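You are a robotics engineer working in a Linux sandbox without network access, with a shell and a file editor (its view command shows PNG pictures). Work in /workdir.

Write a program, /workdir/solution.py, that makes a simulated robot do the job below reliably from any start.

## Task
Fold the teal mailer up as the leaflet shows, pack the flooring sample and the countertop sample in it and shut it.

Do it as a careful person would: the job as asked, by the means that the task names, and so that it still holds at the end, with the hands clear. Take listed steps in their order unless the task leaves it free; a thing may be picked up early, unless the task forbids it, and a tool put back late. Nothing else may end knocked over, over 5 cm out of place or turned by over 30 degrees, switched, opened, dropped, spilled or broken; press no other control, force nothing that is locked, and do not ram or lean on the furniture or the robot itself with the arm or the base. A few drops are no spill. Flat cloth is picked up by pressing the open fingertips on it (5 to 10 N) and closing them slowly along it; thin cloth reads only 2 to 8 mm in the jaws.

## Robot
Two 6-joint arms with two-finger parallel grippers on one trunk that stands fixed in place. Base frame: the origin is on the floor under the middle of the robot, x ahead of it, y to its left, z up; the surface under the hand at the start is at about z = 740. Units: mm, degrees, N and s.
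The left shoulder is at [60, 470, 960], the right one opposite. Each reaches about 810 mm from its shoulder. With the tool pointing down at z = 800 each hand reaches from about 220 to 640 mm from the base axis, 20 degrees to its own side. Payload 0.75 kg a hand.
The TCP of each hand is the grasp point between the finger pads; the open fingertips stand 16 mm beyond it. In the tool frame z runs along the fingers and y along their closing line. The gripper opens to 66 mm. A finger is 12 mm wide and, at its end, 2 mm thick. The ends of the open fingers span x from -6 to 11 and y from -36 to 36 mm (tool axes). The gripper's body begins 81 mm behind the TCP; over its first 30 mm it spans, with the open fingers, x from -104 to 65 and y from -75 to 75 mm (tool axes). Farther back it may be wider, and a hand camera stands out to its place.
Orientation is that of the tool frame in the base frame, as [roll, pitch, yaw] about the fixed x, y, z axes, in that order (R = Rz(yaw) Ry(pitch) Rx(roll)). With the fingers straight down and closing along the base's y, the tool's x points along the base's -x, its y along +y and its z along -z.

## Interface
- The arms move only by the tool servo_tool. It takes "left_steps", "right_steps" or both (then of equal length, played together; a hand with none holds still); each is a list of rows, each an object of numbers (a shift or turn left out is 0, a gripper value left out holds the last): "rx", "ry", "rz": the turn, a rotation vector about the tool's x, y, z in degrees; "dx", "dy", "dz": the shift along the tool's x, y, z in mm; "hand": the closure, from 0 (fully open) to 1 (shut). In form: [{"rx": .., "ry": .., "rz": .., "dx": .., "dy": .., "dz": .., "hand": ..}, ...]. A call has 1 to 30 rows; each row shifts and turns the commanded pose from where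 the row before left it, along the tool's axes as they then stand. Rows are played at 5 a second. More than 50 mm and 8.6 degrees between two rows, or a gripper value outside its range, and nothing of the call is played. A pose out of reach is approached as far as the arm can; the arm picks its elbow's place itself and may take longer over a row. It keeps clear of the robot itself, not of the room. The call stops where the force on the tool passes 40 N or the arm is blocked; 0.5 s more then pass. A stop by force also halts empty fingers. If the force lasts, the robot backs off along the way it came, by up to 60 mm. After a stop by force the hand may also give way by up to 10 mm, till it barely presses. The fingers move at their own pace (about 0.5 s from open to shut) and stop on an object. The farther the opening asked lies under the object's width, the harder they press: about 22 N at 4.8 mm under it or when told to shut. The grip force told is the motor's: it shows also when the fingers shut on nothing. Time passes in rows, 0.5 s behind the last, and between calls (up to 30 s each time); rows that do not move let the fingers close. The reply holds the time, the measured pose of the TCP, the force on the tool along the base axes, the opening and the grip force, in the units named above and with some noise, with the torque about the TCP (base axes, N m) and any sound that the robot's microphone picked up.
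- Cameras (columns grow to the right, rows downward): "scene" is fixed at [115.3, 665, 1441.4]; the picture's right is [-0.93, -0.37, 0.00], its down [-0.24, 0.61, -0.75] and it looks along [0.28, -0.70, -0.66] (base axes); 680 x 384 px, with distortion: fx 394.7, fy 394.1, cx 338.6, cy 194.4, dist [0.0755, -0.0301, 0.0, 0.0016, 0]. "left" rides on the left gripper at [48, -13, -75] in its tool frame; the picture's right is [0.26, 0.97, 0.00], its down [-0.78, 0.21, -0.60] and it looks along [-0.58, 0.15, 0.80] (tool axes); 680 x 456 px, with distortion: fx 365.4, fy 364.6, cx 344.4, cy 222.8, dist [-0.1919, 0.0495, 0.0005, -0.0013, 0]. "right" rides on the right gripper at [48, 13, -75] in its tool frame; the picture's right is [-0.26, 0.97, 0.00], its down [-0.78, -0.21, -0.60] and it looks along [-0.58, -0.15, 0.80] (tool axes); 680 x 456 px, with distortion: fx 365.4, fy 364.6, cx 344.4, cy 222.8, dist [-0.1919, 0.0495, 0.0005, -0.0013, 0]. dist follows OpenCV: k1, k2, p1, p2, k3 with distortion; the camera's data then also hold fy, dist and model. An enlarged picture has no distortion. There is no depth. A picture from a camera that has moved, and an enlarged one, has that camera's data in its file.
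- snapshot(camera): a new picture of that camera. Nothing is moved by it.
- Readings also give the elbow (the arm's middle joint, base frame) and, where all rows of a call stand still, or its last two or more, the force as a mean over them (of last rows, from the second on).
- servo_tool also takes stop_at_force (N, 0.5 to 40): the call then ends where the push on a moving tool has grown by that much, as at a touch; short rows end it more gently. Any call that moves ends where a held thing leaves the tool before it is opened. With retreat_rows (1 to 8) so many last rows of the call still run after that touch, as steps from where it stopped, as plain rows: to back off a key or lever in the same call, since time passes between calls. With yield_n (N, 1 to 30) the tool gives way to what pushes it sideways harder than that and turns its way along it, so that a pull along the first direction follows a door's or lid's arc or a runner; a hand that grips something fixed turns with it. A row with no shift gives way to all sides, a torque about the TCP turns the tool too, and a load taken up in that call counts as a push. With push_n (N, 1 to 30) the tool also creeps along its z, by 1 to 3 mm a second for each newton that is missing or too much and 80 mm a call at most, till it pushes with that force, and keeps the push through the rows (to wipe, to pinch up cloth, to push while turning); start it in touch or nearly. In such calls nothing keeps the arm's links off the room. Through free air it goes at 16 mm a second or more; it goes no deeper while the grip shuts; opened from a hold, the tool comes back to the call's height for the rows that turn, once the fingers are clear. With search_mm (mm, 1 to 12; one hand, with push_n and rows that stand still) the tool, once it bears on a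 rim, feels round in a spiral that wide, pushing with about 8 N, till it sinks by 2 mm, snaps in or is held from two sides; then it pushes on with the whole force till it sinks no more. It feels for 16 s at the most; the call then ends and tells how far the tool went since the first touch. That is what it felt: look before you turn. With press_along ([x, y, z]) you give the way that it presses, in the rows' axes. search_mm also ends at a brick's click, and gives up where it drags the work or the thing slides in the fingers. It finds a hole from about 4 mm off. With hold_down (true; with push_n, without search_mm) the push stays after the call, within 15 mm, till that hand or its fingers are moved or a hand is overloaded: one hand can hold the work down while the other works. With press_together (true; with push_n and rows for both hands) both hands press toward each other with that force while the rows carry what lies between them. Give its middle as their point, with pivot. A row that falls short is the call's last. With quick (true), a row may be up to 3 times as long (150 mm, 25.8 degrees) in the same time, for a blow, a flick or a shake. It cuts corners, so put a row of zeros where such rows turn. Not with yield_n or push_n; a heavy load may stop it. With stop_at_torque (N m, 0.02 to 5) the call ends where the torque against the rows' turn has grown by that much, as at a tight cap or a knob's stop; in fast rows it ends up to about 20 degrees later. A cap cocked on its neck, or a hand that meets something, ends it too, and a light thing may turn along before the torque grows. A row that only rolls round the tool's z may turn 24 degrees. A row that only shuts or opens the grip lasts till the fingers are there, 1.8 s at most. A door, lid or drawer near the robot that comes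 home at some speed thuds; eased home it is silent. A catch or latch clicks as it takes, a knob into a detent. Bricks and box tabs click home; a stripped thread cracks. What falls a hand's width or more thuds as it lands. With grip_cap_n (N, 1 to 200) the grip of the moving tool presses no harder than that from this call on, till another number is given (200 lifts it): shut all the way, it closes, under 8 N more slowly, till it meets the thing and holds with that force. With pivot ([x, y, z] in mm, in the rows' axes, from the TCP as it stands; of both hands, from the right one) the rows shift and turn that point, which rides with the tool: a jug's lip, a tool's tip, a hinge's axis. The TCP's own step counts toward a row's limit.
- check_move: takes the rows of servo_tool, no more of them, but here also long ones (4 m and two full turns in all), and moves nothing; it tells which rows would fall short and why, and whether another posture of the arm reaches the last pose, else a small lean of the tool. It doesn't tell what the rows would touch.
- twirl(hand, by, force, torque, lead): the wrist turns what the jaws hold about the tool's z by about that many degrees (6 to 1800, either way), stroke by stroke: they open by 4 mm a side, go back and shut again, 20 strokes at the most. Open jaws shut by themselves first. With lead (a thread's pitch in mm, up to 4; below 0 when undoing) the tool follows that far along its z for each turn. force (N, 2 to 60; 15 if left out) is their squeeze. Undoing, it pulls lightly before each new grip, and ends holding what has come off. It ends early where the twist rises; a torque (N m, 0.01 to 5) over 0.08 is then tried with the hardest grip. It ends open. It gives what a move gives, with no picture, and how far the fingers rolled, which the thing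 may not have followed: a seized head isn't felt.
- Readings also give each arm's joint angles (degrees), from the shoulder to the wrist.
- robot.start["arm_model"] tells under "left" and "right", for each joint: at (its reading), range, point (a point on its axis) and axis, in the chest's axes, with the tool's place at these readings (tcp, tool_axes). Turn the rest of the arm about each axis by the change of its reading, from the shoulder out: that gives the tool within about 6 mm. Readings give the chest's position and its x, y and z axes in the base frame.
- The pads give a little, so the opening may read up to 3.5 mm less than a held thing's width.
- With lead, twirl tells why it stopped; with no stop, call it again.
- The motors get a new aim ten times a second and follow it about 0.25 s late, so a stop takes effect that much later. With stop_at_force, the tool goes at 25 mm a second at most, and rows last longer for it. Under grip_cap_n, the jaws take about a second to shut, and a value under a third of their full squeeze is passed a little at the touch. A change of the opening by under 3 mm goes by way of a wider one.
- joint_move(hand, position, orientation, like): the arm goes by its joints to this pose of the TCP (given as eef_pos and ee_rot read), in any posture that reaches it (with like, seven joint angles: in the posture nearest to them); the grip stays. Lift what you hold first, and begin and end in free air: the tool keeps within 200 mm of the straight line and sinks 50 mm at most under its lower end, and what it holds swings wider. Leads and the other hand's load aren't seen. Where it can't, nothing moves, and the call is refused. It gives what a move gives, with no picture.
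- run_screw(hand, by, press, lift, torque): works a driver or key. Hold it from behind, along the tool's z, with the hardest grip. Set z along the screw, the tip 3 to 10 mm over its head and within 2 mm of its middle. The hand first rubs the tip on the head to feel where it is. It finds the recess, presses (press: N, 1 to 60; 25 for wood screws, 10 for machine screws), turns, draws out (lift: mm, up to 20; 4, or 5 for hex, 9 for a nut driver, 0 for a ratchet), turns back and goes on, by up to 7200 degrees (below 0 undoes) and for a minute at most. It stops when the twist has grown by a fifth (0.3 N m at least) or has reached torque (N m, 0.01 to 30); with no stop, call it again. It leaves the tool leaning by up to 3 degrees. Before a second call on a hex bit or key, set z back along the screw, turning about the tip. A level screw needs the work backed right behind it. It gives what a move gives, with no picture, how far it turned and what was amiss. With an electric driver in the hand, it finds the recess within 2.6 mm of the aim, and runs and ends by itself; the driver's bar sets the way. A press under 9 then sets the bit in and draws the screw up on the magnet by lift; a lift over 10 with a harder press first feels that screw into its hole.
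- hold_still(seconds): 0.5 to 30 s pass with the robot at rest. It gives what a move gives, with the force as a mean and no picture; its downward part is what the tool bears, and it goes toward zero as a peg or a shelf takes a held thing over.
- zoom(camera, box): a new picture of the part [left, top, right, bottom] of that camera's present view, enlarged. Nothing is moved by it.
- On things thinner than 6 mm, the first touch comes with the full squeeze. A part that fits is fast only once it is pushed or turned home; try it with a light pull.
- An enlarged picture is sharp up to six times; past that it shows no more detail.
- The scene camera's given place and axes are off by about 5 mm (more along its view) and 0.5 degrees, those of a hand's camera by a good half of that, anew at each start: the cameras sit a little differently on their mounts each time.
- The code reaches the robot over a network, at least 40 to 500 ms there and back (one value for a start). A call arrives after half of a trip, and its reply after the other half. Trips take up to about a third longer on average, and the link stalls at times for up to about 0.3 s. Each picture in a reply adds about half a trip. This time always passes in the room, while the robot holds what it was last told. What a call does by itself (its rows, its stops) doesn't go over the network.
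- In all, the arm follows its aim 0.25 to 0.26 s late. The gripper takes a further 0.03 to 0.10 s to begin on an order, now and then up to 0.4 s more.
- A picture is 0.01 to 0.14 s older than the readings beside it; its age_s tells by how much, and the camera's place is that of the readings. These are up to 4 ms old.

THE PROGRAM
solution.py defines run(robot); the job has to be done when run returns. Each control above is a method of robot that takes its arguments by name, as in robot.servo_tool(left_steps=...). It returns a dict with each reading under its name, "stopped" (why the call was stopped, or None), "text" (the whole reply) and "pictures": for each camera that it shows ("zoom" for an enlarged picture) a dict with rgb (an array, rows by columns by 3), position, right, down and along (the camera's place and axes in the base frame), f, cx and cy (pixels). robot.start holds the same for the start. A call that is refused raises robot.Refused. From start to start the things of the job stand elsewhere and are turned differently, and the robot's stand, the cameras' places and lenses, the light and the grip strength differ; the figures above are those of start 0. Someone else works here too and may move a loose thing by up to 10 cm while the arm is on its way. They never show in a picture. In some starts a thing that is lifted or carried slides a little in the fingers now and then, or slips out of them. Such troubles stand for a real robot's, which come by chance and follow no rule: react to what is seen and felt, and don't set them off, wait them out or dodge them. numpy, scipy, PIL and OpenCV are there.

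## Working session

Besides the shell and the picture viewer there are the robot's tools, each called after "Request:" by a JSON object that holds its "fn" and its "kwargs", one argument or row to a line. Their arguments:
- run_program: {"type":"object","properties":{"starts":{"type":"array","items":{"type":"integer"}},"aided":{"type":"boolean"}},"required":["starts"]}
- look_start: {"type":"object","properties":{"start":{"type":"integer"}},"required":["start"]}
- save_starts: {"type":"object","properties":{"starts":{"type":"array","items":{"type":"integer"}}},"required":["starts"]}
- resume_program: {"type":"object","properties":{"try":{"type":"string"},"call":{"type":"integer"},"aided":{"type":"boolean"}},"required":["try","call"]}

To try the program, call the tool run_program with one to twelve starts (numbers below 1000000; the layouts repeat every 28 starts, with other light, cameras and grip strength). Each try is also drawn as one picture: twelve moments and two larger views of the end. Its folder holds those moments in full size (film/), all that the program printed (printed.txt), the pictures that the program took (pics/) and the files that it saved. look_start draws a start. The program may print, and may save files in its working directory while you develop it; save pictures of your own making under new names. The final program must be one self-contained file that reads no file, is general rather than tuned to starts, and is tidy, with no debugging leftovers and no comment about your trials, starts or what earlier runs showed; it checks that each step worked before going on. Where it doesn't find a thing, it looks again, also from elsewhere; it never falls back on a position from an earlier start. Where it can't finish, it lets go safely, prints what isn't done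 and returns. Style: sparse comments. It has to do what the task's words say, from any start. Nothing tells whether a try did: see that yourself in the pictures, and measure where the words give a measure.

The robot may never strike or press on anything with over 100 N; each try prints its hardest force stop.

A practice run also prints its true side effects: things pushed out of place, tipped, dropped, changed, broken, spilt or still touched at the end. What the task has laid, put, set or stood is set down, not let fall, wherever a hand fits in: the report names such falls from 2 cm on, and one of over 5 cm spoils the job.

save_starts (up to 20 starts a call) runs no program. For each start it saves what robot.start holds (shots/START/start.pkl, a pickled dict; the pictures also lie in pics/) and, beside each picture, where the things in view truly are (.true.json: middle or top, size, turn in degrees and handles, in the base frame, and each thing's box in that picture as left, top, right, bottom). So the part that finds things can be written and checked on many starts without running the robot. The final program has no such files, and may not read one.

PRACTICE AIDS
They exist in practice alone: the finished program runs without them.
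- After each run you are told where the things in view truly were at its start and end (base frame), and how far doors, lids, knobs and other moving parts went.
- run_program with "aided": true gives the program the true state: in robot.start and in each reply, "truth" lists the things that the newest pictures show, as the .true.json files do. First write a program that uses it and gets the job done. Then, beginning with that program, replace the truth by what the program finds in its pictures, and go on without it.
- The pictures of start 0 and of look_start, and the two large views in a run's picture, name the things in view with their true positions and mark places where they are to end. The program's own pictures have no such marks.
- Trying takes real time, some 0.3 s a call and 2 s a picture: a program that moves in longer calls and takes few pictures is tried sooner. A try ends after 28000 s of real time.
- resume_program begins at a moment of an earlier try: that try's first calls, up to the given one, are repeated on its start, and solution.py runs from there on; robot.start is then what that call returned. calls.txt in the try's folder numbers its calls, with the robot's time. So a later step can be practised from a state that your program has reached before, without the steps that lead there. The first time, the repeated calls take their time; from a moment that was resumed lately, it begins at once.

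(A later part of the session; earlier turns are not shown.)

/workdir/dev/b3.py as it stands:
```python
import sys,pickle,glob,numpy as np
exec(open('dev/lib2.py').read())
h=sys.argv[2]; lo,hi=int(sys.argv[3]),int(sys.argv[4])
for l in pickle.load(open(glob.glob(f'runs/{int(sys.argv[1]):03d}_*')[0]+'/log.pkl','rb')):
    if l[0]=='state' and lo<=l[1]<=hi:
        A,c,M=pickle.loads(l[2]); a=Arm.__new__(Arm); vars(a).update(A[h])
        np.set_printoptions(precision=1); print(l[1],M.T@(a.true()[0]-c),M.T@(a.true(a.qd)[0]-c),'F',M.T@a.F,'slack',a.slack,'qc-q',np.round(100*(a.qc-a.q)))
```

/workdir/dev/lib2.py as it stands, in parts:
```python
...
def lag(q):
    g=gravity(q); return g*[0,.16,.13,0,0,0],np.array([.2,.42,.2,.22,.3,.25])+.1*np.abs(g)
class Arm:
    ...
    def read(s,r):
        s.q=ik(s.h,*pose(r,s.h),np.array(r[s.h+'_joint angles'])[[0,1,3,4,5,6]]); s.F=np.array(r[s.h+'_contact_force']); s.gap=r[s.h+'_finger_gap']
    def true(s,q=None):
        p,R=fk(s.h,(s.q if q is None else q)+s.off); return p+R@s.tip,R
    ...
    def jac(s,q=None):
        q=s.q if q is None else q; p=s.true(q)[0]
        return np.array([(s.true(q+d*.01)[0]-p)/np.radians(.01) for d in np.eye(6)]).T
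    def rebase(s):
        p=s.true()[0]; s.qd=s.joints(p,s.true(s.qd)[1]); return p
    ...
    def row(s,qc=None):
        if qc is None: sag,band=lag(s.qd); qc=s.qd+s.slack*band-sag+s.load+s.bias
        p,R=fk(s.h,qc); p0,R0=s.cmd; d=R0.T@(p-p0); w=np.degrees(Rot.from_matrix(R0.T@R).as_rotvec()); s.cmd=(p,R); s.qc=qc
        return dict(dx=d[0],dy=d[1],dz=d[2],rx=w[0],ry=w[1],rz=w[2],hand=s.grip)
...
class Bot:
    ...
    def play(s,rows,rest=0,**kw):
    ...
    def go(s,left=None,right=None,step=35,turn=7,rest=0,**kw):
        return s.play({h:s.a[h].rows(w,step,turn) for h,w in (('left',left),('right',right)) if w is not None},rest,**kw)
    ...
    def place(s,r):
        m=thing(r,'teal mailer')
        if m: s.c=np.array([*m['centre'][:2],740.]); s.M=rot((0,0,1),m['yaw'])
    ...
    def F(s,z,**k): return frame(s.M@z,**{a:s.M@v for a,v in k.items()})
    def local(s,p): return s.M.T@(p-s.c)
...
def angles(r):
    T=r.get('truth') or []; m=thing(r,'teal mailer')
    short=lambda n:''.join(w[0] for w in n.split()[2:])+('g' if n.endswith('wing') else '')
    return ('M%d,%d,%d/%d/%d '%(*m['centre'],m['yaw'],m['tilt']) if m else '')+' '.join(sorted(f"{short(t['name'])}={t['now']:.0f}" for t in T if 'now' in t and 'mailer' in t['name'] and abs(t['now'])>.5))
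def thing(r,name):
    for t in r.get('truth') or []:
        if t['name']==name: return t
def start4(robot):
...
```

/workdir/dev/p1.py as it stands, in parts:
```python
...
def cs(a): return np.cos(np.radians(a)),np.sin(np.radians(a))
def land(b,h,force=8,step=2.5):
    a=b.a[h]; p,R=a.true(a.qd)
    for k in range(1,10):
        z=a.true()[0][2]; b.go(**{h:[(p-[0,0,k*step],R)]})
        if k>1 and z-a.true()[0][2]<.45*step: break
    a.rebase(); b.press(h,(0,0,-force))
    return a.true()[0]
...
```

Request:
{"fn": "resume_program", "kwargs": {
  "try": "runs/016_start4",
  "call": 6,
  "aided": true
}}

```text
start 4: the program ran to its end; ended at 76 s after 57 calls; force stops 0; side effects: mailer is still touched; picture: runs/023_start4/film.png
truly, at the start (base frame, mm): teal mailer middle [339.0, 38.0, 741.0], turned -89.0 degrees; flooring sample middle [428.0, -337.0, 748.0], turned 99.0 degrees; teal mailer inside top [343.0, 38.0, 743.0], turned -89.0 degrees; countertop sample middle [332.0, 350.0, 748.0], turned 54.0 degrees; teal mailer left back ear middle [425.0, 155.0, 741.0], turned to 0.0 degrees (shut 90.0, open 0.0); teal mailer left wall top middle [337.0, 200.0, 741.0], turned to 0.0 degrees (shut 90.0, open 0.0); teal mailer left inner wall middle [336.0, 235.0, 741.0], turned to 0.0 degrees (shut 90.0, open 0.0); teal mailer left outer wall middle [337.0, 164.0, 741.0], turned to -0.0 degrees (shut 90.0, open 0.0); teal mailer left lid wing middle [514.0, 147.0, 741.0], turned to 0.0 degrees (shut 90.0, open 0.0); teal mailer right wall top middle [341.0, -124.0, 741.0], turned to 0.0 degrees (shut 90.0, open 0.0); teal mailer back wall middle [428.0, 40.0, 741.0], turned to -0.0 degrees (shut 90.0, open 0.0); teal mailer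 right outer wall middle [341.0, -88.0, 741.0], turned to -0.0 degrees (shut 90.0, open 0.0); teal mailer right inner wall middle [342.0, -159.0, 741.0], turned to 0.0 degrees (shut 90.0, open 0.0); teal mailer left front ear middle [250.0, 152.0, 741.0], turned to -0.0 degrees (shut 90.0, open 0.0); teal mailer lid middle [515.0, 41.0, 741.0], turned to -0.0 degrees (shut 90.0, open 0.0); teal mailer right front ear middle [253.0, -78.0, 741.0], turned to -0.0 degrees (shut 90.0, open 0.0)
truly, at the end (base frame, mm): teal mailer middle [347.0, 41.0, 741.0], turned -81.0 degrees; flooring sample middle [428.0, -337.0, 748.0], turned 99.0 degrees; teal mailer inside top [351.0, 42.0, 743.0], turned -81.0 degrees; countertop sample middle [332.0, 350.0, 748.0], turned 54.0 degrees; teal mailer right back ear middle [451.0, -60.0, 742.0], turned to 0.0 degrees (shut 90.0, open 0.0); teal mailer back wall middle [435.0, 54.0, 741.0], turned to 0.0 degrees (shut 90.0, open 0.0); teal mailer right lid wing middle [537.0, -38.0, 742.0], turned to 0.0 degrees (shut 90.0, open 0.0); teal mailer right outer wall middle [366.0, -83.0, 742.0], turned to 0.0 degrees (shut 90.0, open 0.0); teal mailer left back ear middle [417.0, 168.0, 742.0], turned to 0.0 degrees (shut 90.0, open 0.0); teal mailer right wall top middle [371.0, -119.0, 742.0], turned to -0.0 degrees (shut 90.0, open 0.0); teal mailer left outer wall middle [328.0, 166.0, 742.0], turned to 0.1 degrees (shut 90.0, open 0.0); teal mailer right inner wall middle [376.0, -154.0, 742.0], turned to -0.0 degrees (shut 90.0, open 0.0); teal mailer front wall middle [259.0, 28.0, 742.0], turned to 0.1 degrees (shut 90.0, open 0.0); teal mailer lid middle [522.0, 67.0, 742.0], turned to 0.0 degrees (shut 90.0, open 0.0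); teal mailer left wall top middle [323.0, 201.0, 742.0], turned to -0.0 degrees (shut 90.0, open 0.0); teal mailer left lid wing middle [506.0, 172.0, 742.0], turned to 0.0 degrees (shut 90.0, open 0.0)
truly, parts that move: teal mailer left back ear turns from 90 (shut) to 0 (open) degrees: 0 at the start, 0 to 0 on the way, 0 at the end; teal mailer left wall top turns from 90 (shut) to 0 (open) degrees: 0 at the start, 0 to 0 on the way, -0 at the end; teal mailer left inner wall turns from 90 (shut) to 0 (open) degrees: 0 at the start, 0 to 0 on the way, -0 at the end; teal mailer left outer wall turns from 90 (shut) to 0 (open) degrees: -0 at the start, -0 to 0.1 on the way, 0.1 at the end; teal mailer left lid wing turns from 90 (shut) to 0 (open) degrees: 0 at the start, 0 to 0 on the way, 0 at the end; teal mailer right wall top turns from 90 (shut) to 0 (open) degrees: 0 at the start, 0 to 0 on the way, -0 at the end; teal mailer back wall turns from 90 (shut) to 0 (open) degrees: -0 at the start, -0 to 0.1 on the way, 0 at the end; teal mailer right outer wall turns from 90 (shut) to 0 (open) degrees: -0 at the start, -0 to 0.1 on the way, 0 at the end
7  l tip (-27.4 42.9 4.3) e (0.1 0.5 -1.1) F (-0.3 0.6 14.8) M340,37,741/-89/0 
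15 4 2 1.2(-4.8 -2.9 9.3) 1.2(-5.1 -2.7 9.7) 1.2(-5.2 -2.7 10.1) 1.2(-5.3 -2.7 10.4) 1.2(-5.5 -2.3 10.8) 1.2(-5.6 -2.2 11.0) 1.2(-5.7 -2.5 11.1) M341,38,741/-88/0 [-3.9  4.2 -4.7]
15 9 2 7.3(-0.4 0.1 6.5) 7.9(-0.6 0.1 7.0) 8.5(-0.5 0.1 7.5) 9.0(-0.6 0.1 8.0) 9.5(-0.8 0.4 8.4) 9.9(-1.0 0.5 8.8) 10.4(-1.4 0.6 9.1) M343,39,741/-86/0 [ 5.8  1.3 -4.6]
15 9 4 -0.0(-9.2 -6.7 12.9) -0.0(-9.8 -6.6 13.6) -0.0(-9.9 -6.3 14.1) M344,40,741/-85/0 [-0.8  0.2 -4.4]
15 9 12 12.9(-1.0 -0.2 11.7) 13.5(-1.4 -0.1 12.6) 14.1(-1.5 -0.1 13.1) M346,41,741/-83/0 [ 2.7  2.3 -5.3]
15 5 4 11.3(-0.9 -0.4 11.6) 0.0(-6.9 -3.1 13.9) 0.0(-7.1 -3.3 14.5) M346,41,741/-82/0 [-0.2  0.1 -4.9]
15 2 4 0.0(-4.1 -0.4 13.6) 0.0(-4.4 -0.2 14.0) 0.0(-4.7 -0.2 14.7) M347,41,741/-81/0 [-0.8  2.9 -4.4]
real 120
```

```bash
cd /workdir && python3 dev/b3.py 23 right 9 13;  python3 dev/b3.py 23 right 20 24; python3 dev/b3.py 23 right 32 35; python3 dev/b3.py 23 right 40 43; python3 dev/b3.py 23 right 48 52; python3 - <<'E'
import pickle,numpy as np
exec(open('/workdir/dev/lib2.py').read())
for l in pickle.load(open('/workdir/runs/023_start4/log.pkl','rb')):
    if l[0]=='state' and l[1]==22:
        A,c,M=pickle.loads(l[2]); a=Arm.__new__(Arm); vars(a).update(A['right']); print(a.q,(M.T@a.jac()).round(),a.load*100,lag(a.q)[1]*100,lag(a.q)[0]*100)
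E
```

```text
9 [142.5  87.6  -4. ] [137.  85.  -4.] F [ 14.  -11.4   7.8] slack [ 1.  1. -1. -1.  1.  1.] qc-q [  71.   29. -100.   22.   -0.    9.]
10 [140.1  91.2  -4. ] [142.5  87.6  -4. ] F [3.5 1.  3. ] slack [ 1.   1.  -1.   1.  -0.6  1. ] qc-q [ 54. -36. -39.  64.  -6.  16.]
11 [135.3  88.3   5.4] [142.3  87.6   1.2] F [-3.9  4.9 -3.9] slack [ 1.  -1.  -1.  -0.1  1.   1. ] qc-q [  11. -271.  -42.    5.   18.   17.]
12 [135.   88.5   5.8] [142.3  87.6   1.2] F [-4.7  5.1 -3.9] slack [ 1.  -1.  -1.  -0.1  1.   1. ] qc-q [   6. -267.  -40.   16.   21.    7.]
13 [134.9  88.5   6.1] [142.3  87.6   1.2] F [-4.1  5.  -4.1] slack [ 1.  -1.  -1.  -0.1  1.   1. ] qc-q [   8. -261.  -46.    4.   26.   17.]
20 [150.7  85.1  -4. ] [151.   85.   -3.5] F [ 2.9  0.2 10.3] slack [ 1.  1.  1.  1. -1. -1.] qc-q [ 23.  35.   2. -14.  10.  24.]
21 [142.5  87.9  -3.9] [137.  85.  -4.] F [ 14.3 -10.6   7.4] slack [ 1.  1. -1. -1.  1.  1.] qc-q [  70.   30. -101.   29.   11.   -3.]
22 [139.5  91.6  -3.2] [142.5  87.9  -3.9] F [ 3.5  6.4 -4.7] slack [ 1. -1. -1.  1. -1.  1.] qc-q [  90. -295.  -82.  112.   -5.   19.]
23 [139.1  91.7   3.3] [142.2  87.9   1.3] F [ 5.7  1.6 -4.7] slack [ 1.  -1.  -1.  -0.1  1.   1. ] qc-q [  96. -295.  -81.   74.   36.   29.]
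24 [138.9  91.7   3.8] [142.2  87.9   1.3] F [ 4.8  1.1 -5. ] slack [ 1.  -1.  -1.  -0.1  1.   1. ] qc-q [  94. -292.  -76.   77.   28.   24.]
32 [151.7  83.9  -4.3] [151.   85.   -3.5] F [ 1.9 -0.1 14.1] slack [ 1.  1.  1.  1. -1. -1.] qc-q [ 18.  43. -19.   8.   1.  -6.]
33 [142.6  88.   -4.1] [137.   85.   -4.3] F [ 12.3 -11.1   8.1] slack [ 1.  1. -1. -1.  1.  1.] qc-q [ 79.  18. -75.   9. -21.  11.]
34 [140.2  92.   -3.3] [142.6  88.   -4.1] F [ 2.   6.9 -4.7] slack [ 1. -1. -1.  1. -1.  1.] qc-q [  96. -304.  -63.  127.  -29.   30.]
35 [131.   85.3   9.6] [141.3  88.    7.2] F [ 1.  -1.2 -5.2] slack [ 1. -1. -1. -1.  1.  1.] qc-q [   8. -274.  -90.    5.   48.   37.]
40 [149.4  84.4  -4.3] [151.   85.   -3.5] F [-0.   0.9 15.2] slack [ 1.  1.  1.  1. -1. -1.] qc-q [ 10.  19.  29. -14. -15.  15.]
41 [142.4  88.3  -4.1] [137.   85.   -4.3] F [ 13.3 -12.2   8.8] slack [ 1.  1. -1. -1.  1.  1.] qc-q [ 74.  18. -80.  21.  -0.   5.]
42 [140.1  92.   -3.6] [142.4  88.3  -4.1] F [ 3.4  4.8 -3.8] slack [ 1. -1. -1.  1. -1.  1.] qc-q [ 101. -300.  -81.  109.  -14.   58.]
43 [139.1  91.8   8.1] [141.1  88.3   7.1] F [ 4.9  2.1 -4.4] slack [ 1. -1. -1. -1.  1.  1.] qc-q [ 103. -284.  -99.   51.   54.   81.]
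48 [150.6  84.   -4. ] [151.   85.   -3.5] F [ 4.  -1.1 13.1] slack [ 1.  1.  1.  1. -1. -1.] qc-q [ 12.  36.   2.   5. -11. -13.]
49 [143.2  88.1  -3.9] [137.  85.  -4.] F [ 12.9 -12.6   5. ] slack [ 1.  1. -1. -1.  1.  1.] qc-q [ 74.  19. -81.  38.  -8. -14.]
50 [142.3  90.2  -4.2] [143.2  88.1  -3.9] F [ 9.3 -6.1  3.7] slack [ 1.   1.  -1.   1.  -0.7  1. ] qc-q [ 58. -27. -69. 110. -22.   2.]
51 [141.4  89.8   7.5] [141.9  88.1   7.4] F [ 4.8 -0.3 -4.7] slack [ 1. -1. -1. -1.  1.  1.] qc-q [  69. -308.  -63.   33.   -8.   54.]
52 [135.4  87.1   9.7] [141.9  88.1   7.4] F [-0.1 -0.8 -5.3] slack [ 1. -1. -1. -1.  1.  1.] qc-q [  13. -292.  -49.    2.   -8.   31.]
[42.7 46.9 75.9 15.5 46.1 34.7] [[-390.  144.  245. -141.  112.   -5.]
 [-358. -170. -289. -104. -185.  -34.]
 [   0. -529. -266.   18.  -11.    1.]] [ 69.5  -5.1 -27.1  99.3 -42.    4.5] [ 20.  131.8  54.2  22.   30.   25. ] [  0.  143.7  44.5   0.    0.    0. ]
```

```bash
cd /workdir; ls; ls dev runs
```

```text
dev
pics
runs
shots
solution.py
start0
dev:
D4.pkl
a1.py
a2.py
a3.py
a4.py
a5.py
a6.py
a7.py
a8.py
a9.py
b1.py
b2.py
b3.py
blank.png
e1.py
e10.py
e2.py
e3.py
e4.py
e5.py
e5b.py
e6.py
e7.py
e8.py
e9.py
geo.py
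lib0.py
lib1.py
lib2.py
mk.py
mont.py
ov.py
ov0.png
ov1.png
p1.py
t.png

runs:
003_start0
004_start4
005_start4
006_start4
007_start4
008_start4
009_start4
010_start4
011_start1
011_start2
011_start3
011_start4
012_start4
013_start4
014_start4
015_start4
016_start4
017_start4
018_start4
019_start4
020_start4
021_start4
022_start4
023_start4
```

```bash
cd /workdir; cat dev/lib2.py; cat dev/p1.py; cat dev/e10.py; cat dev/mk.py
```

```text
import numpy as np, cv2, time, pickle
from scipy.spatial.transform import Rotation as Rot
np.set_printoptions(precision=1,suppress=True,linewidth=200)
SIDE={'left':1,'right':-1}
FLANGE=np.array([[0,0,1],[0,1,0],[-1,0,0.]])
def unit(v):
    v=np.asarray(v,float); return v/np.linalg.norm(v)
def rot(axis,deg): return Rot.from_rotvec(unit(axis)*np.radians(deg)).as_matrix()
def frame(z,x=None,y=None):
    z=unit(z)
    if x is not None:
        x=np.asarray(x,float); x=unit(x-z*(x@z)); y=np.cross(z,x)
    else:
        y=np.asarray(y,float); y=unit(y-z*(y@z)); x=np.cross(y,z)
    return np.c_[x,y,z]
def Rx(a): c,s=np.cos(a),np.sin(a); return np.array([[1,0,0],[0,c,-s],[0,s,c]])
def Ry(a): c,s=np.cos(a),np.sin(a); return np.array([[c,0,s],[0,1,0],[-s,0,c]])
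def Rz(a): c,s=np.cos(a),np.sin(a); return np.array([[c,-s,0],[s,c,0],[0,0,1]])
def fk(side,q):
    sg=SIDE[side]; q=np.radians(q)
    R=Rz(-sg*q[0])@Ry(q[1]); p=np.array([60,470*sg,960.])+R@[59.55,0,300]
    R=R@Ry(q[2]-np.pi/2); p=p+R[:,0]*300
    R=R@Rx(-sg*q[3])@Ry(q[4])@Rx(-sg*q[5])
    return p+R[:,0]*199.8,R@FLANGE
def ik(side,p,R,near):
    sg=SIDE[side]
    w=p-R[:,2]*199.8-[60,470*sg,960]; a=np.arctan2(w[1],w[0]); r=np.hypot(w[0],w[1]); L1=np.hypot(59.55,300); off=np.arctan2(59.55,300)
    d=np.hypot(r,w[2]); e=np.arccos(np.clip((d*d-L1*L1-9e4)/(600*L1),-1,1))
    q2=np.arctan2(r,w[2])-np.arctan2(300*np.sin(e),L1+300*np.cos(e))-off; q3=e+off
    M=(Rz(a)@Ry(q2+q3-np.pi/2)).T@R@FLANGE.T
    b=np.arccos(np.clip(M[0,0],-1,1)); a4=np.arctan2(M[1,0],-M[2,0]); a6=np.arctan2(M[0,1],M[0,2])
    c=[np.degrees([-sg*a,q2,q3,-sg*x,y,-sg*z]) for x,y,z in ((a4,b,a6),(a4+np.pi,-b,a6+np.pi))]
    c=[near+(k-near+180)%360-180 for k in c]
    return min(c,key=lambda k:np.abs(k-near).sum())
def pose(r,h): return np.array(r[h+'_eef_pos'],float), Rot.from_euler('xyz',r[h+'_ee_rot'],degrees=True).as_matrix()
LOG=[]
GIVE=np.array([.2,.2,.16,.8,.42,1.])
TIP=np.array([5.5,0,16.])
def gravity(q):
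    q=np.radians(q); a=q[1]+q[2]-np.pi/2
    r1=59.55*np.cos(q[1])+300*np.sin(q[1]); r2=300*np.cos(a); r3=75*(np.cos(a)*np.cos(q[4])-np.sin(a)*np.sin(q[4])*np.cos(q[3]))
    g3=.75*r2/2+.95*(r2+r3)
    return np.array([0,(.48+1.7)*r1+g3,g3,0,0,0])*.00981
def lag(q):
    g=gravity(q); return g*[0,.16,.13,0,0,0],np.array([.2,.42,.2,.22,.3,.25])+.1*np.abs(g)
class Arm:
    def __init__(s,h,r):
        s.h=h; s.tip=TIP.copy(); s.off=np.zeros(6); s.read(r); s.cmd=(pose(r,h)[0]+[0,0,8],np.diag([-1.,1,-1])); s.qc=s.q.copy(); s.qd=s.q.copy(); s.slack=np.zeros(6); s.bias=np.zeros(6); s.load=np.zeros(6); s.grip=1-r[h+'_finger_gap']/66.1; s.grip=float(np.clip(s.grip,0,1))
    def read(s,r):
        s.q=ik(s.h,*pose(r,s.h),np.array(r[s.h+'_joint angles'])[[0,1,3,4,5,6]]); s.F=np.array(r[s.h+'_contact_force']); s.gap=r[s.h+'_finger_gap']
    def true(s,q=None):
        p,R=fk(s.h,(s.q if q is None else q)+s.off); return p+R@s.tip,R
    def joints(s,p,R): return ik(s.h,p-R@s.tip,R,s.qd+s.off)-s.off
    def jac(s,q=None):
        q=s.q if q is None else q; p=s.true(q)[0]
        return np.array([(s.true(q+d*.01)[0]-p)/np.radians(.01) for d in np.eye(6)]).T
    def rebase(s):
        p=s.true()[0]; s.qd=s.joints(p,s.true(s.qd)[1]); return p
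    def resync(s):
        sag,band=lag(s.q); s.cmd=fk(s.h,s.q+s.slack*band-sag+s.load); s.bias=np.zeros(6)
    def row(s,qc=None):
        if qc is None: sag,band=lag(s.qd); qc=s.qd+s.slack*band-sag+s.load+s.bias
        p,R=fk(s.h,qc); p0,R0=s.cmd; d=R0.T@(p-p0); w=np.degrees(Rot.from_matrix(R0.T@R).as_rotvec()); s.cmd=(p,R); s.qc=qc
        return dict(dx=d[0],dy=d[1],dz=d[2],rx=w[0],ry=w[1],rz=w[2],hand=s.grip)
    def rows(s,way,step,turn):
        out=[]; p,R=s.true(s.qd)
        for w in way:
            p1=np.asarray(w[0],float); R1=R if w[1] is None else w[1]
            rv=Rot.from_matrix(R.T@R1).as_rotvec(); g0=s.grip; g1=w[2] if len(w)>2 and w[2] is not None else g0
            n=int(max(1,np.ceil(np.linalg.norm(p1-p)/step),np.ceil(np.degrees(np.linalg.norm(rv))/turn)))
            for t in np.arange(1,n+1)/n:
                q=s.joints(p+(p1-p)*t,R@Rot.from_rotvec(rv*t).as_matrix()); s.grip=float(g0+(g1-g0)*t)
                load=s.load if len(w)<4 else GIVE*(s.jac(q).T@np.asarray(w[3],float))/1000
                s.slack=np.clip(s.slack+(q-s.qd+(load-s.load)*((load-s.load)*load>0))/.12,-1,1); s.qd=q; s.load=load
                out.append(s.row())
            p,R=p1,R1
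        return out
class Bot:
    def __init__(s,robot):
        s.n=0; s.robot=robot; s.r=robot.start; s.a={h:Arm(h,s.r) for h in SIDE}
    def play(s,rows,rest=0,**kw):
        n=max(map(len,rows.values()))+rest
        for h in rows: rows[h]+=[dict(hand=s.a[h].grip)]*(n-len(rows[h]))
        for i in range(0,n,30):
            s.n+=1; s.r=s.robot.servo_tool(**{h+'_steps':v[i:i+30] for h,v in rows.items()},**kw)
            extra=[l for l in s.r['text'].split('\n') if not l.startswith(('t:','stop','left_','right_','chest','left joints','right joints'))]
            if s.r['stopped'] or extra: print('  !!',s.r['stopped'],extra)
            if s.r['stopped']: break
        for h,a in s.a.items():
            a.read(s.r)
            if s.r['stopped'] and h in rows: a.cmd=pose(s.r,h); a.qc=a.q.copy(); a.qd=a.q.copy(); a.slack=np.zeros(6); a.load=np.zeros(6)
        LOG.append(('state',s.n,pickle.dumps(({h:vars(a) for h,a in s.a.items()},s.c,s.M))))
        LOG.append(('go',{h:a.cmd for h,a in s.a.items()},{k:v for k,v in s.r.items() if k!='pictures'}))
        return s.r
    def go(s,left=None,right=None,step=35,turn=7,rest=0,**kw):
        return s.play({h:s.a[h].rows(w,step,turn) for h,w in (('left',left),('right',right)) if w is not None},rest,**kw)
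    def settle(s,*hs,tol=.8,n=4):
        for _ in range(n):
            rows={}
            for h in hs:
                a=s.a[h]
                if np.linalg.norm(a.true()[0]-a.true(a.qd)[0])>tol:
                    e=a.qd-a.q; m=np.abs(e)>.06; same=a.slack*np.sign(e)>.6
                    a.bias=a.bias+e*m*np.where(same,1,.5); a.slack=np.where(m,np.sign(e),a.slack); rows[h]=[a.row()]
            if not rows: break
            s.play(rows)
    def touch(s,h,d=(0,0,-1),far=20,step=1.5,rise=4):
        a=s.a[h]; d=unit(d); p,R=a.true(a.qd); base=[]
        for k in range(1,int(far/step)+1):
            s.go(**{h:[(p+d*k*step,R)]}); f=-a.F@d
            if len(base)>=2 and f>np.median(base[-3:])+rise:
                a.qd=a.q.copy(); return a.true()[0]
            base.append(f)
    def calm(s,h,keep=0):
        s.a[h].slack=s.a[h].slack*keep; s.play({h:[s.a[h].row()]})
    def press(s,h,F):
        s.go(**{h:[(*s.a[h].true(s.a[h].qd),None,F)]})
    def place(s,r):
        m=thing(r,'teal mailer')
        if m: s.c=np.array([*m['centre'][:2],740.]); s.M=rot((0,0,1),m['yaw'])
    def show(s,h,tag=''):
        a=s.a[h]; p,R=a.true(); c,C=a.true(a.qd)
        f=lambda v:'(%s)'%' '.join('%.1f'%x for x in v); print(s.n,tag,h[0],'tip',f(s.local(p)),'e',f(s.M.T@(p-c)),'F',f(s.M.T@a.F),angles(s.r),*(['gap',a.gap] if 1<a.gap<64 else []))
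    def F(s,z,**k): return frame(s.M@z,**{a:s.M@v for a,v in k.items()})
    def local(s,p): return s.M.T@(p-s.c)
    def world(s,u,v,z): return s.c+s.M@[u,v,z]
    def snap(s,cam,tag=''):
        s.n+=1; r=s.robot.snapshot(camera=cam); LOG.append(('pic',tag,cam,r['pictures'][cam],{k:v for k,v in s.r.items() if k!='pictures'},r.get('truth'))); return r
    def zoom(s,cam,box,tag=''):
        s.n+=1; r=s.robot.zoom(camera=cam,box=[int(b) for b in box]); LOG.append(('zoom',tag,cam,r['pictures']['zoom'],{k:v for k,v in s.r.items() if k!='pictures'},r.get('truth'))); return r
    def watch(s,P=None,size=330):
        c=s.robot.start['pictures'].get('scene',SCENE) if 'pictures' in s.robot.start else SCENE
        q=np.array([c['right'],c['down'],c['along']])@((s.world(0,30,40) if P is None else P)-c['position']); x,y=q[:2]/q[2]*c['f']+[c['cx'],c['cy']]; w=size/2/q[2]*c['f']
        r=s.zoom('scene',[max(0,x-w),max(0,y-w*.6),min(679,x+w),min(383,y+w*.6)]); print('   ',angles(r)); return r
SCENE=None
def angles(r):
    T=r.get('truth') or []; m=thing(r,'teal mailer')
    short=lambda n:''.join(w[0] for w in n.split()[2:])+('g' if n.endswith('wing') else '')
    return ('M%d,%d,%d/%d/%d '%(*m['centre'],m['yaw'],m['tilt']) if m else '')+' '.join(sorted(f"{short(t['name'])}={t['now']:.0f}" for t in T if 'now' in t and 'mailer' in t['name'] and abs(t['now'])>.5))
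def thing(r,name):
    for t in r.get('truth') or []:
        if t['name']==name: return t
def start4(robot):
    global SCENE
    SCENE=dict(SCENE4)
    b=Bot(robot); b.c=np.array([339,38,740.]); b.M=rot((0,0,1),-88.8)
    b.a['left'].off=np.array([1.1,.4,-.6,-1.9,-.6,-.2]); b.a['right'].off=np.array([-.4,1.1,-1.1,0,1.4,-3.7])
    if RESUME:
        b.n,st=RESUME; A,b.c,b.M=pickle.loads(st)
        for h in A: vars(b.a[h]).update(A[h])
    return b
RESUME=None
def run(robot):
    t0=time.time()
    try: main(robot)
    finally: print('real',round(time.time()-t0)); pickle.dump(LOG,open('log.pkl','wb'))
SCENE4={k:np.array(v) for k,v in {'position': [249.2, -635.4, 1550.5], 'right': [0.9766, -0.2153, 0.0], 'down': [-0.1613, -0.7319, -0.662], 'along': [0.1425, 0.6465, -0.7495], 'f': 371.8, 'cx': 338.6, 'cy': 194.4} .items()}
HAND={1:'right',-1:'left'}
def cs(a): return np.cos(np.radians(a)),np.sin(np.radians(a))
def land(b,h,force=8,step=2.5):
    a=b.a[h]; p,R=a.true(a.qd)
    for k in range(1,10):
        z=a.true()[0][2]; b.go(**{h:[(p-[0,0,k*step],R)]})
        if k>1 and z-a.true()[0][2]<.45*step: break
    a.rebase(); b.press(h,(0,0,-force))
    return a.true()[0]
def hold(b,s,u,v,lean=30,force=20):
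    h=HAND[s]; a=b.a[h]; c,n=cs(lean); R=b.F((-s*n,0,-c),x=(s,0,0)); a.tip=TIP.copy()
    b.go(**{h:[(b.world(u,v,90),R,0,(0,0,0)),(b.world(u,v,10),R)]}); land(b,h,force); b.calm(h); b.show(h,'hold')
def lift(b,h,z=90,out=(0,0,0)):
    a=b.a[h]; p,R=a.true(a.qd); b.go(**{h:[((p[0],p[1],p[2]+3),R,None,(0,0,0)),(np.array((p[0],p[1],740+z))+b.M@out,R)]})
def pry(b,h,H,n,length,R,top=32):
    a=b.a[h]; n=b.M@np.array(n,float); H=b.world(*H,0); up=np.array([0,0,1.])
    a.tip=np.array([5.5,34*np.sign(R[:,1]@n),16])
    b.go(**{h:[(H+n*(length+10)+up*60,R,0,(0,0,0)),(H+n*(length+10)+up*7,R)]}); H[2]=land(b,h,3)[2]; b.show(h,'table')
    b.go(**{h:[(H+n*(length+2),R,0,-3*up-4*n),(H+n*(length-2),R,0,-3*up-11*n)]},step=4); b.show(h,'edge')
    r=(a.true()[0]-H)@n
    b.go(**{h:[(H+r*(n*c+up*s),R,0,-11*c*n-5*s*up) for c,s in map(cs,[1,2,4,6,9,*np.arange(12,top+1,5)])]},step=6); b.show(h,'pried')
    b.go(**{h:[(H+(r+10)*(n*c+up*s),R,0,(0,0,0)) for c,s in map(cs,(top,top/2,2))]},step=12); b.show(h,'let')
    return lambda th,r: H+r*(n*cs(th)[0]+up*cs(th)[1])+up
def ear(b,s):
    h=HAND[s]; c,n=cs(40); R=b.F((-s*n,0,-c),x=(0,-1,0))
    arc=pry(b,h,(s*90,88),(s,0,0),50,R)
    b.go(**{h:[(arc(2,42),R)]+[(arc(t,38),R) for t in range(10,176,11)]},step=10,rest=(10 if s>0 else 70)); b.show(h,"flat")
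    b.go(**{h:[(arc(t,38),R) for t in range(160,59,-20)]+[(arc(50,60),R),(arc(60,100),R)]},step=20); b.show(h,'done')
def ang(b,name):
    t=thing(b.r,'teal mailer '+name); return t['now'] if t else -99
def main(robot):
    b=start4(robot); W=b.world; F=b.F; h='right'; a=b.a[h]; a.tip=np.array([5.5,-34,16]); M=lambda *v:b.M@np.array(v,float); up=np.array([0,0,1.])
    b.place(b.r); z=-3.5; b.calm('left'); b.show('left')
    for name,v,z in (('right back ear',85,-3.5),):
      for tilt,load,ths,step in ((15,4,[6]*7,2),(15,9,[6]*7,2),(15,9,[13,13,13],4),(15,9,[13,13,13],12),(15,5,[13,13,13],4),(15,2,[13,13,13],4)):
        b.place(b.r); c,n=cs(tilt); R=F((-n,0,-c),x=(0,-1,0)); n=M(1,0,0)
        b.go(right=[(W(151,v,20),R,0,(0,0,0)),(W(151,v,z+3),R),(W(151,v,z),R,0,-4*up)]); H=W(90,v,a.true()[0][2]-740)
        b.go(right=[(H+n*47,R,0,-3*up)],step=3); e=b.local(a.true()[0]); H=a.rebase()-50*n
        b.press(h,-2*up-load*n); out=[]; p=b.local(a.true()[0])
        for th in ths:
            c,s=cs(th); b.go(right=[(H+50*(n*c+up*s),R,0,-load*(n*c+up*s))],step=step); d=b.local(a.true()[0])-p; out.append('%.1f(%.1f %.1f %.1f)'%(ang(b,name),*d))
        print(tilt,load,step,*out,angles(b.r).split()[0],b.M.T@a.F)
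        b.go(right=[(H+n*50,R,0,-up*3-load*n)],step=3); b.go(right=[(H+n*62+up*2,R,0,(0,0,0))])
import sys,pickle,glob
src=open('dev/lib2.py').read()+''.join(open(f'dev/{f}.py').read() for f in sys.argv[1].split(','))
if len(sys.argv)>2:
    d=glob.glob(f'runs/{int(sys.argv[2]):03d}_*')[0]; st=[l for l in pickle.load(open(d+'/log.pkl','rb')) if l[0]=='state' and l[1]<=int(sys.argv[3])][-1]
    src+=f'RESUME=({int(sys.argv[3])},{st[2]!r})\n'; print(d,st[1])
open('solution.py','w').write(src)
```

View /workdir/start0/pics/000_scene.png

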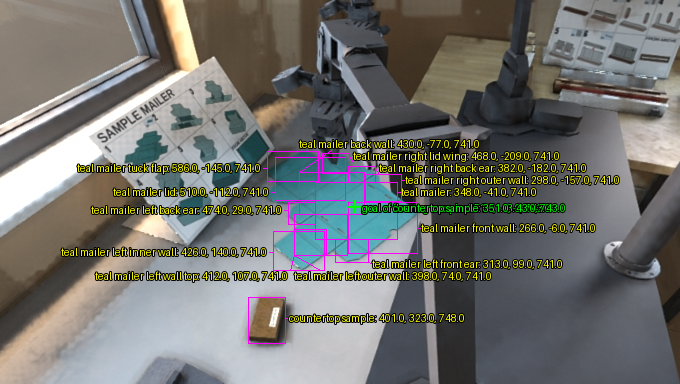

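```bash
cd /workdir
cat > dev/e11.py <<'E'
def ang(b,name):
    t=thing(b.r,'teal mailer '+name); return t['now'] if t else -99
def main(robot):
    b=start4(robot); W=b.world; F=b.F; h='right'; a=b.a[h]; up=np.array([0,0,1.])
    b.place(b.r)
    b.go(left=[(np.array([330,250,950.]),None)])
    name='right back ear'
    for t0,cap in ((5,8),(3.5,8),(2,8),(0.5,8),(-1,8),(2,5)):
        b.place(b.r); tilt=lambda t:F((-cs(t)[1],0,-cs(t)[0]),x=(0,-1,0)); a.tip=np.array([5.5,-33,16])
        b.go(right=[(W(145,80,25),tilt(t0),0,(0,0,0)),(W(145,80,4),None)]); p=b.local(land(b,h,15))
        a.grip=1.; b.play({h:[a.row()]},rest=6,grip_cap_n=cap); g=a.gap
        a.tip=np.array([5.5,g/2+1,16]); P=a.rebase(); out=[]
        for t in (-3,-8):
            b.go(right=[(P,tilt(t),1,-15*up)],turn=2); out.append('%.1f g%.1f'%(ang(b,name),a.gap))
        print(t0,cap,p,'gap',g,out,b.local(a.true()[0]),angles(b.r),b.M.T@a.F)
        b.go(right=[(P,tilt(t0),1,-5*up),(P,None,0,(0,0,0)),(P+20*up,None,0)],turn=4)
E
python3 dev/mk.py p1,e11
```

```text
(no output)
```

Request:
{"fn": "run_program", "kwargs": {
  "starts": [4],
  "aided": true
}}

```text
start 4: the program ran to its end; ended at 105 s after 57 calls; force stops 0; side effects: none; picture: runs/024_start4/film.png
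truly, at the start (base frame, mm): teal mailer middle [339.0, 38.0, 741.0], turned -89.0 degrees; flooring sample middle [428.0, -337.0, 748.0], turned 99.0 degrees; teal mailer inside top [343.0, 38.0, 743.0], turned -89.0 degrees; countertop sample middle [332.0, 350.0, 748.0], turned 54.0 degrees; teal mailer left back ear middle [425.0, 155.0, 741.0], turned to 0.0 degrees (shut 90.0, open 0.0); teal mailer left wall top middle [337.0, 200.0, 741.0], turned to 0.0 degrees (shut 90.0, open 0.0); teal mailer left inner wall middle [336.0, 235.0, 741.0], turned to 0.0 degrees (shut 90.0, open 0.0); teal mailer left outer wall middle [337.0, 164.0, 741.0], turned to -0.0 degrees (shut 90.0, open 0.0); teal mailer left lid wing middle [514.0, 147.0, 741.0], turned to 0.0 degrees (shut 90.0, open 0.0); teal mailer right wall top middle [341.0, -124.0, 741.0], turned to 0.0 degrees (shut 90.0, open 0.0); teal mailer back wall middle [428.0, 40.0, 741.0], turned to -0.0 degrees (shut 90.0, open 0.0); teal mailer right outer wall middle [341.0, -88.0, 741.0], turned to -0.0 degrees (shut 90.0, open 0.0); teal mailer right inner wall middle [342.0, -159.0, 741.0], turned to 0.0 degrees (shut 90.0, open 0.0); teal mailer left front ear middle [250.0, 152.0, 741.0], turned to -0.0 degrees (shut 90.0, open 0.0); teal mailer lid middle [515.0, 41.0, 741.0], turned to -0.0 degrees (shut 90.0, open 0.0); teal mailer right front ear middle [253.0, -78.0, 741.0], turned to -0.0 degrees (shut 90.0, open 0.0)
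truly, at the end (base frame, mm): teal mailer middle [343.0, 6.0, 742.0], turned -88.0 degrees; flooring sample middle [428.0, -337.0, 748.0], turned 99.0 degrees; countertop sample middle [332.0, 350.0, 748.0], turned 54.0 degrees; teal mailer right back ear middle [435.0, -106.0, 742.0], turned to 0.9 degrees (shut 90.0, open 0.0); teal mailer right outer wall middle [348.0, -120.0, 742.0], turned to 0.0 degrees (shut 90.0, open 0.0); teal mailer right lid wing middle [523.0, -94.0, 742.0], turned to 0.1 degrees (shut 90.0, open 0.0); teal mailer right wall top middle [349.0, -156.0, 742.0], turned to 0.0 degrees (shut 90.0, open 0.0); teal mailer back wall middle [432.0, 9.0, 741.0], turned to -0.0 degrees (shut 90.0, open 0.0); teal mailer right inner wall middle [350.0, -191.0, 742.0], turned to 0.0 degrees (shut 90.0, open 0.0); teal mailer lid middle [519.0, 12.0, 742.0], turned to 0.0 degrees (shut 90.0, open 0.0); teal mailer right front ear middle [260.0, -113.0, 742.0], turned to 0.0 degrees (shut 90.0, open 0.0); teal mailer front wall middle [254.0, 2.0, 742.0], turned to -0.0 degrees (shut 90.0, open 0.0); teal mailer tuck flap middle [603.0, 15.0, 742.0], turned to -0.0 degrees (shut 90.0, open 0.0); teal mailer left back ear middle [426.0, 124.0, 742.0], turned to 0.0 degrees (shut 90.0, open 0.0); teal mailer left inner wall middle [336.0, 203.0, 742.0], turned to 0.0 degrees (shut 90.0, open 0.0); teal mailer left lid wing middle [515.0, 118.0, 742.0], turned to 0.1 degrees (shut 90.0, open 0.0)
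truly, parts that move: teal mailer left back ear turns from 90 (shut) to 0 (open) degrees: 0 at the start, 0 to 0 on the way, 0 at the end; teal mailer left wall top turns from 90 (shut) to 0 (open) degrees: 0 at the start, 0 to 0 on the way, -0 at the end; teal mailer left inner wall turns from 90 (shut) to 0 (open) degrees: 0 at the start, 0 to 0 on the way, 0 at the end; teal mailer left outer wall turns from 90 (shut) to 0 (open) degrees: -0 at the start, -0 to -0 on the way, -0 at the end; teal mailer left lid wing turns from 90 (shut) to 0 (open) degrees: 0 at the start, 0 to 0.1 on the way, 0.1 at the end; teal mailer right wall top turns from 90 (shut) to 0 (open) degrees: 0 at the start, 0 to 0 on the way, 0 at the end; teal mailer back wall turns from 90 (shut) to 0 (open) degrees: -0 at the start, -0 to -0 on the way, -0 at the end; teal mailer right outer wall turns from 90 (shut) to 0 (open) degrees: -0 at the start, -0 to -0 on the way, 0 at the end
5 8 [145.5  80.8  -4.2] gap 43.3 ['-0.0 g29.2', '0.0 g13.4'] [96.  79.2 -3.3] M338,30,742/-89/0  [ 5.1 -6.4 12. ]
3.5 8 [145.3  79.2  -4. ] gap 53.3 ['5.6 g50.9', '10.6 g50.8'] [90.3 79.4 -1.4] M341,2,742/-90/0 rbe=11 [ 7.3 -7.7 15. ]
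2 8 [143.8  79.2  -4.1] gap 62.8 ['6.5 g62.3', '12.7 g62.0'] [80.2 78.7 -1.5] M341,3,742/-89/0 rbe=13 [ 8.9 -7.5 15.5]
0.5 8 [143.5  79.7  -2.6] gap 62.2 ['5.9 g62.4', '12.3 g62.1'] [77.  79.6 -1.4] M342,6,742/-89/0 rbe=12 [11.6 -9.7 16.5]
-1 8 [143.6  79.1  -1. ] gap 62.9 ['4.0 g63.0', '0.8 g47.2'] [73.4 78.  -2.5] M342,7,741/-89/0 rbe=1 [ 5.1 -5.5 10.6]
2 5 [146.1  79.2  -4.4] gap 60.6 ['7.2 g60.4', '12.8 g60.0'] [84.2 79.  -1.3] M343,5,742/-88/0 rbe=13 [ 9.  -7.7 16. ]
real 194
```

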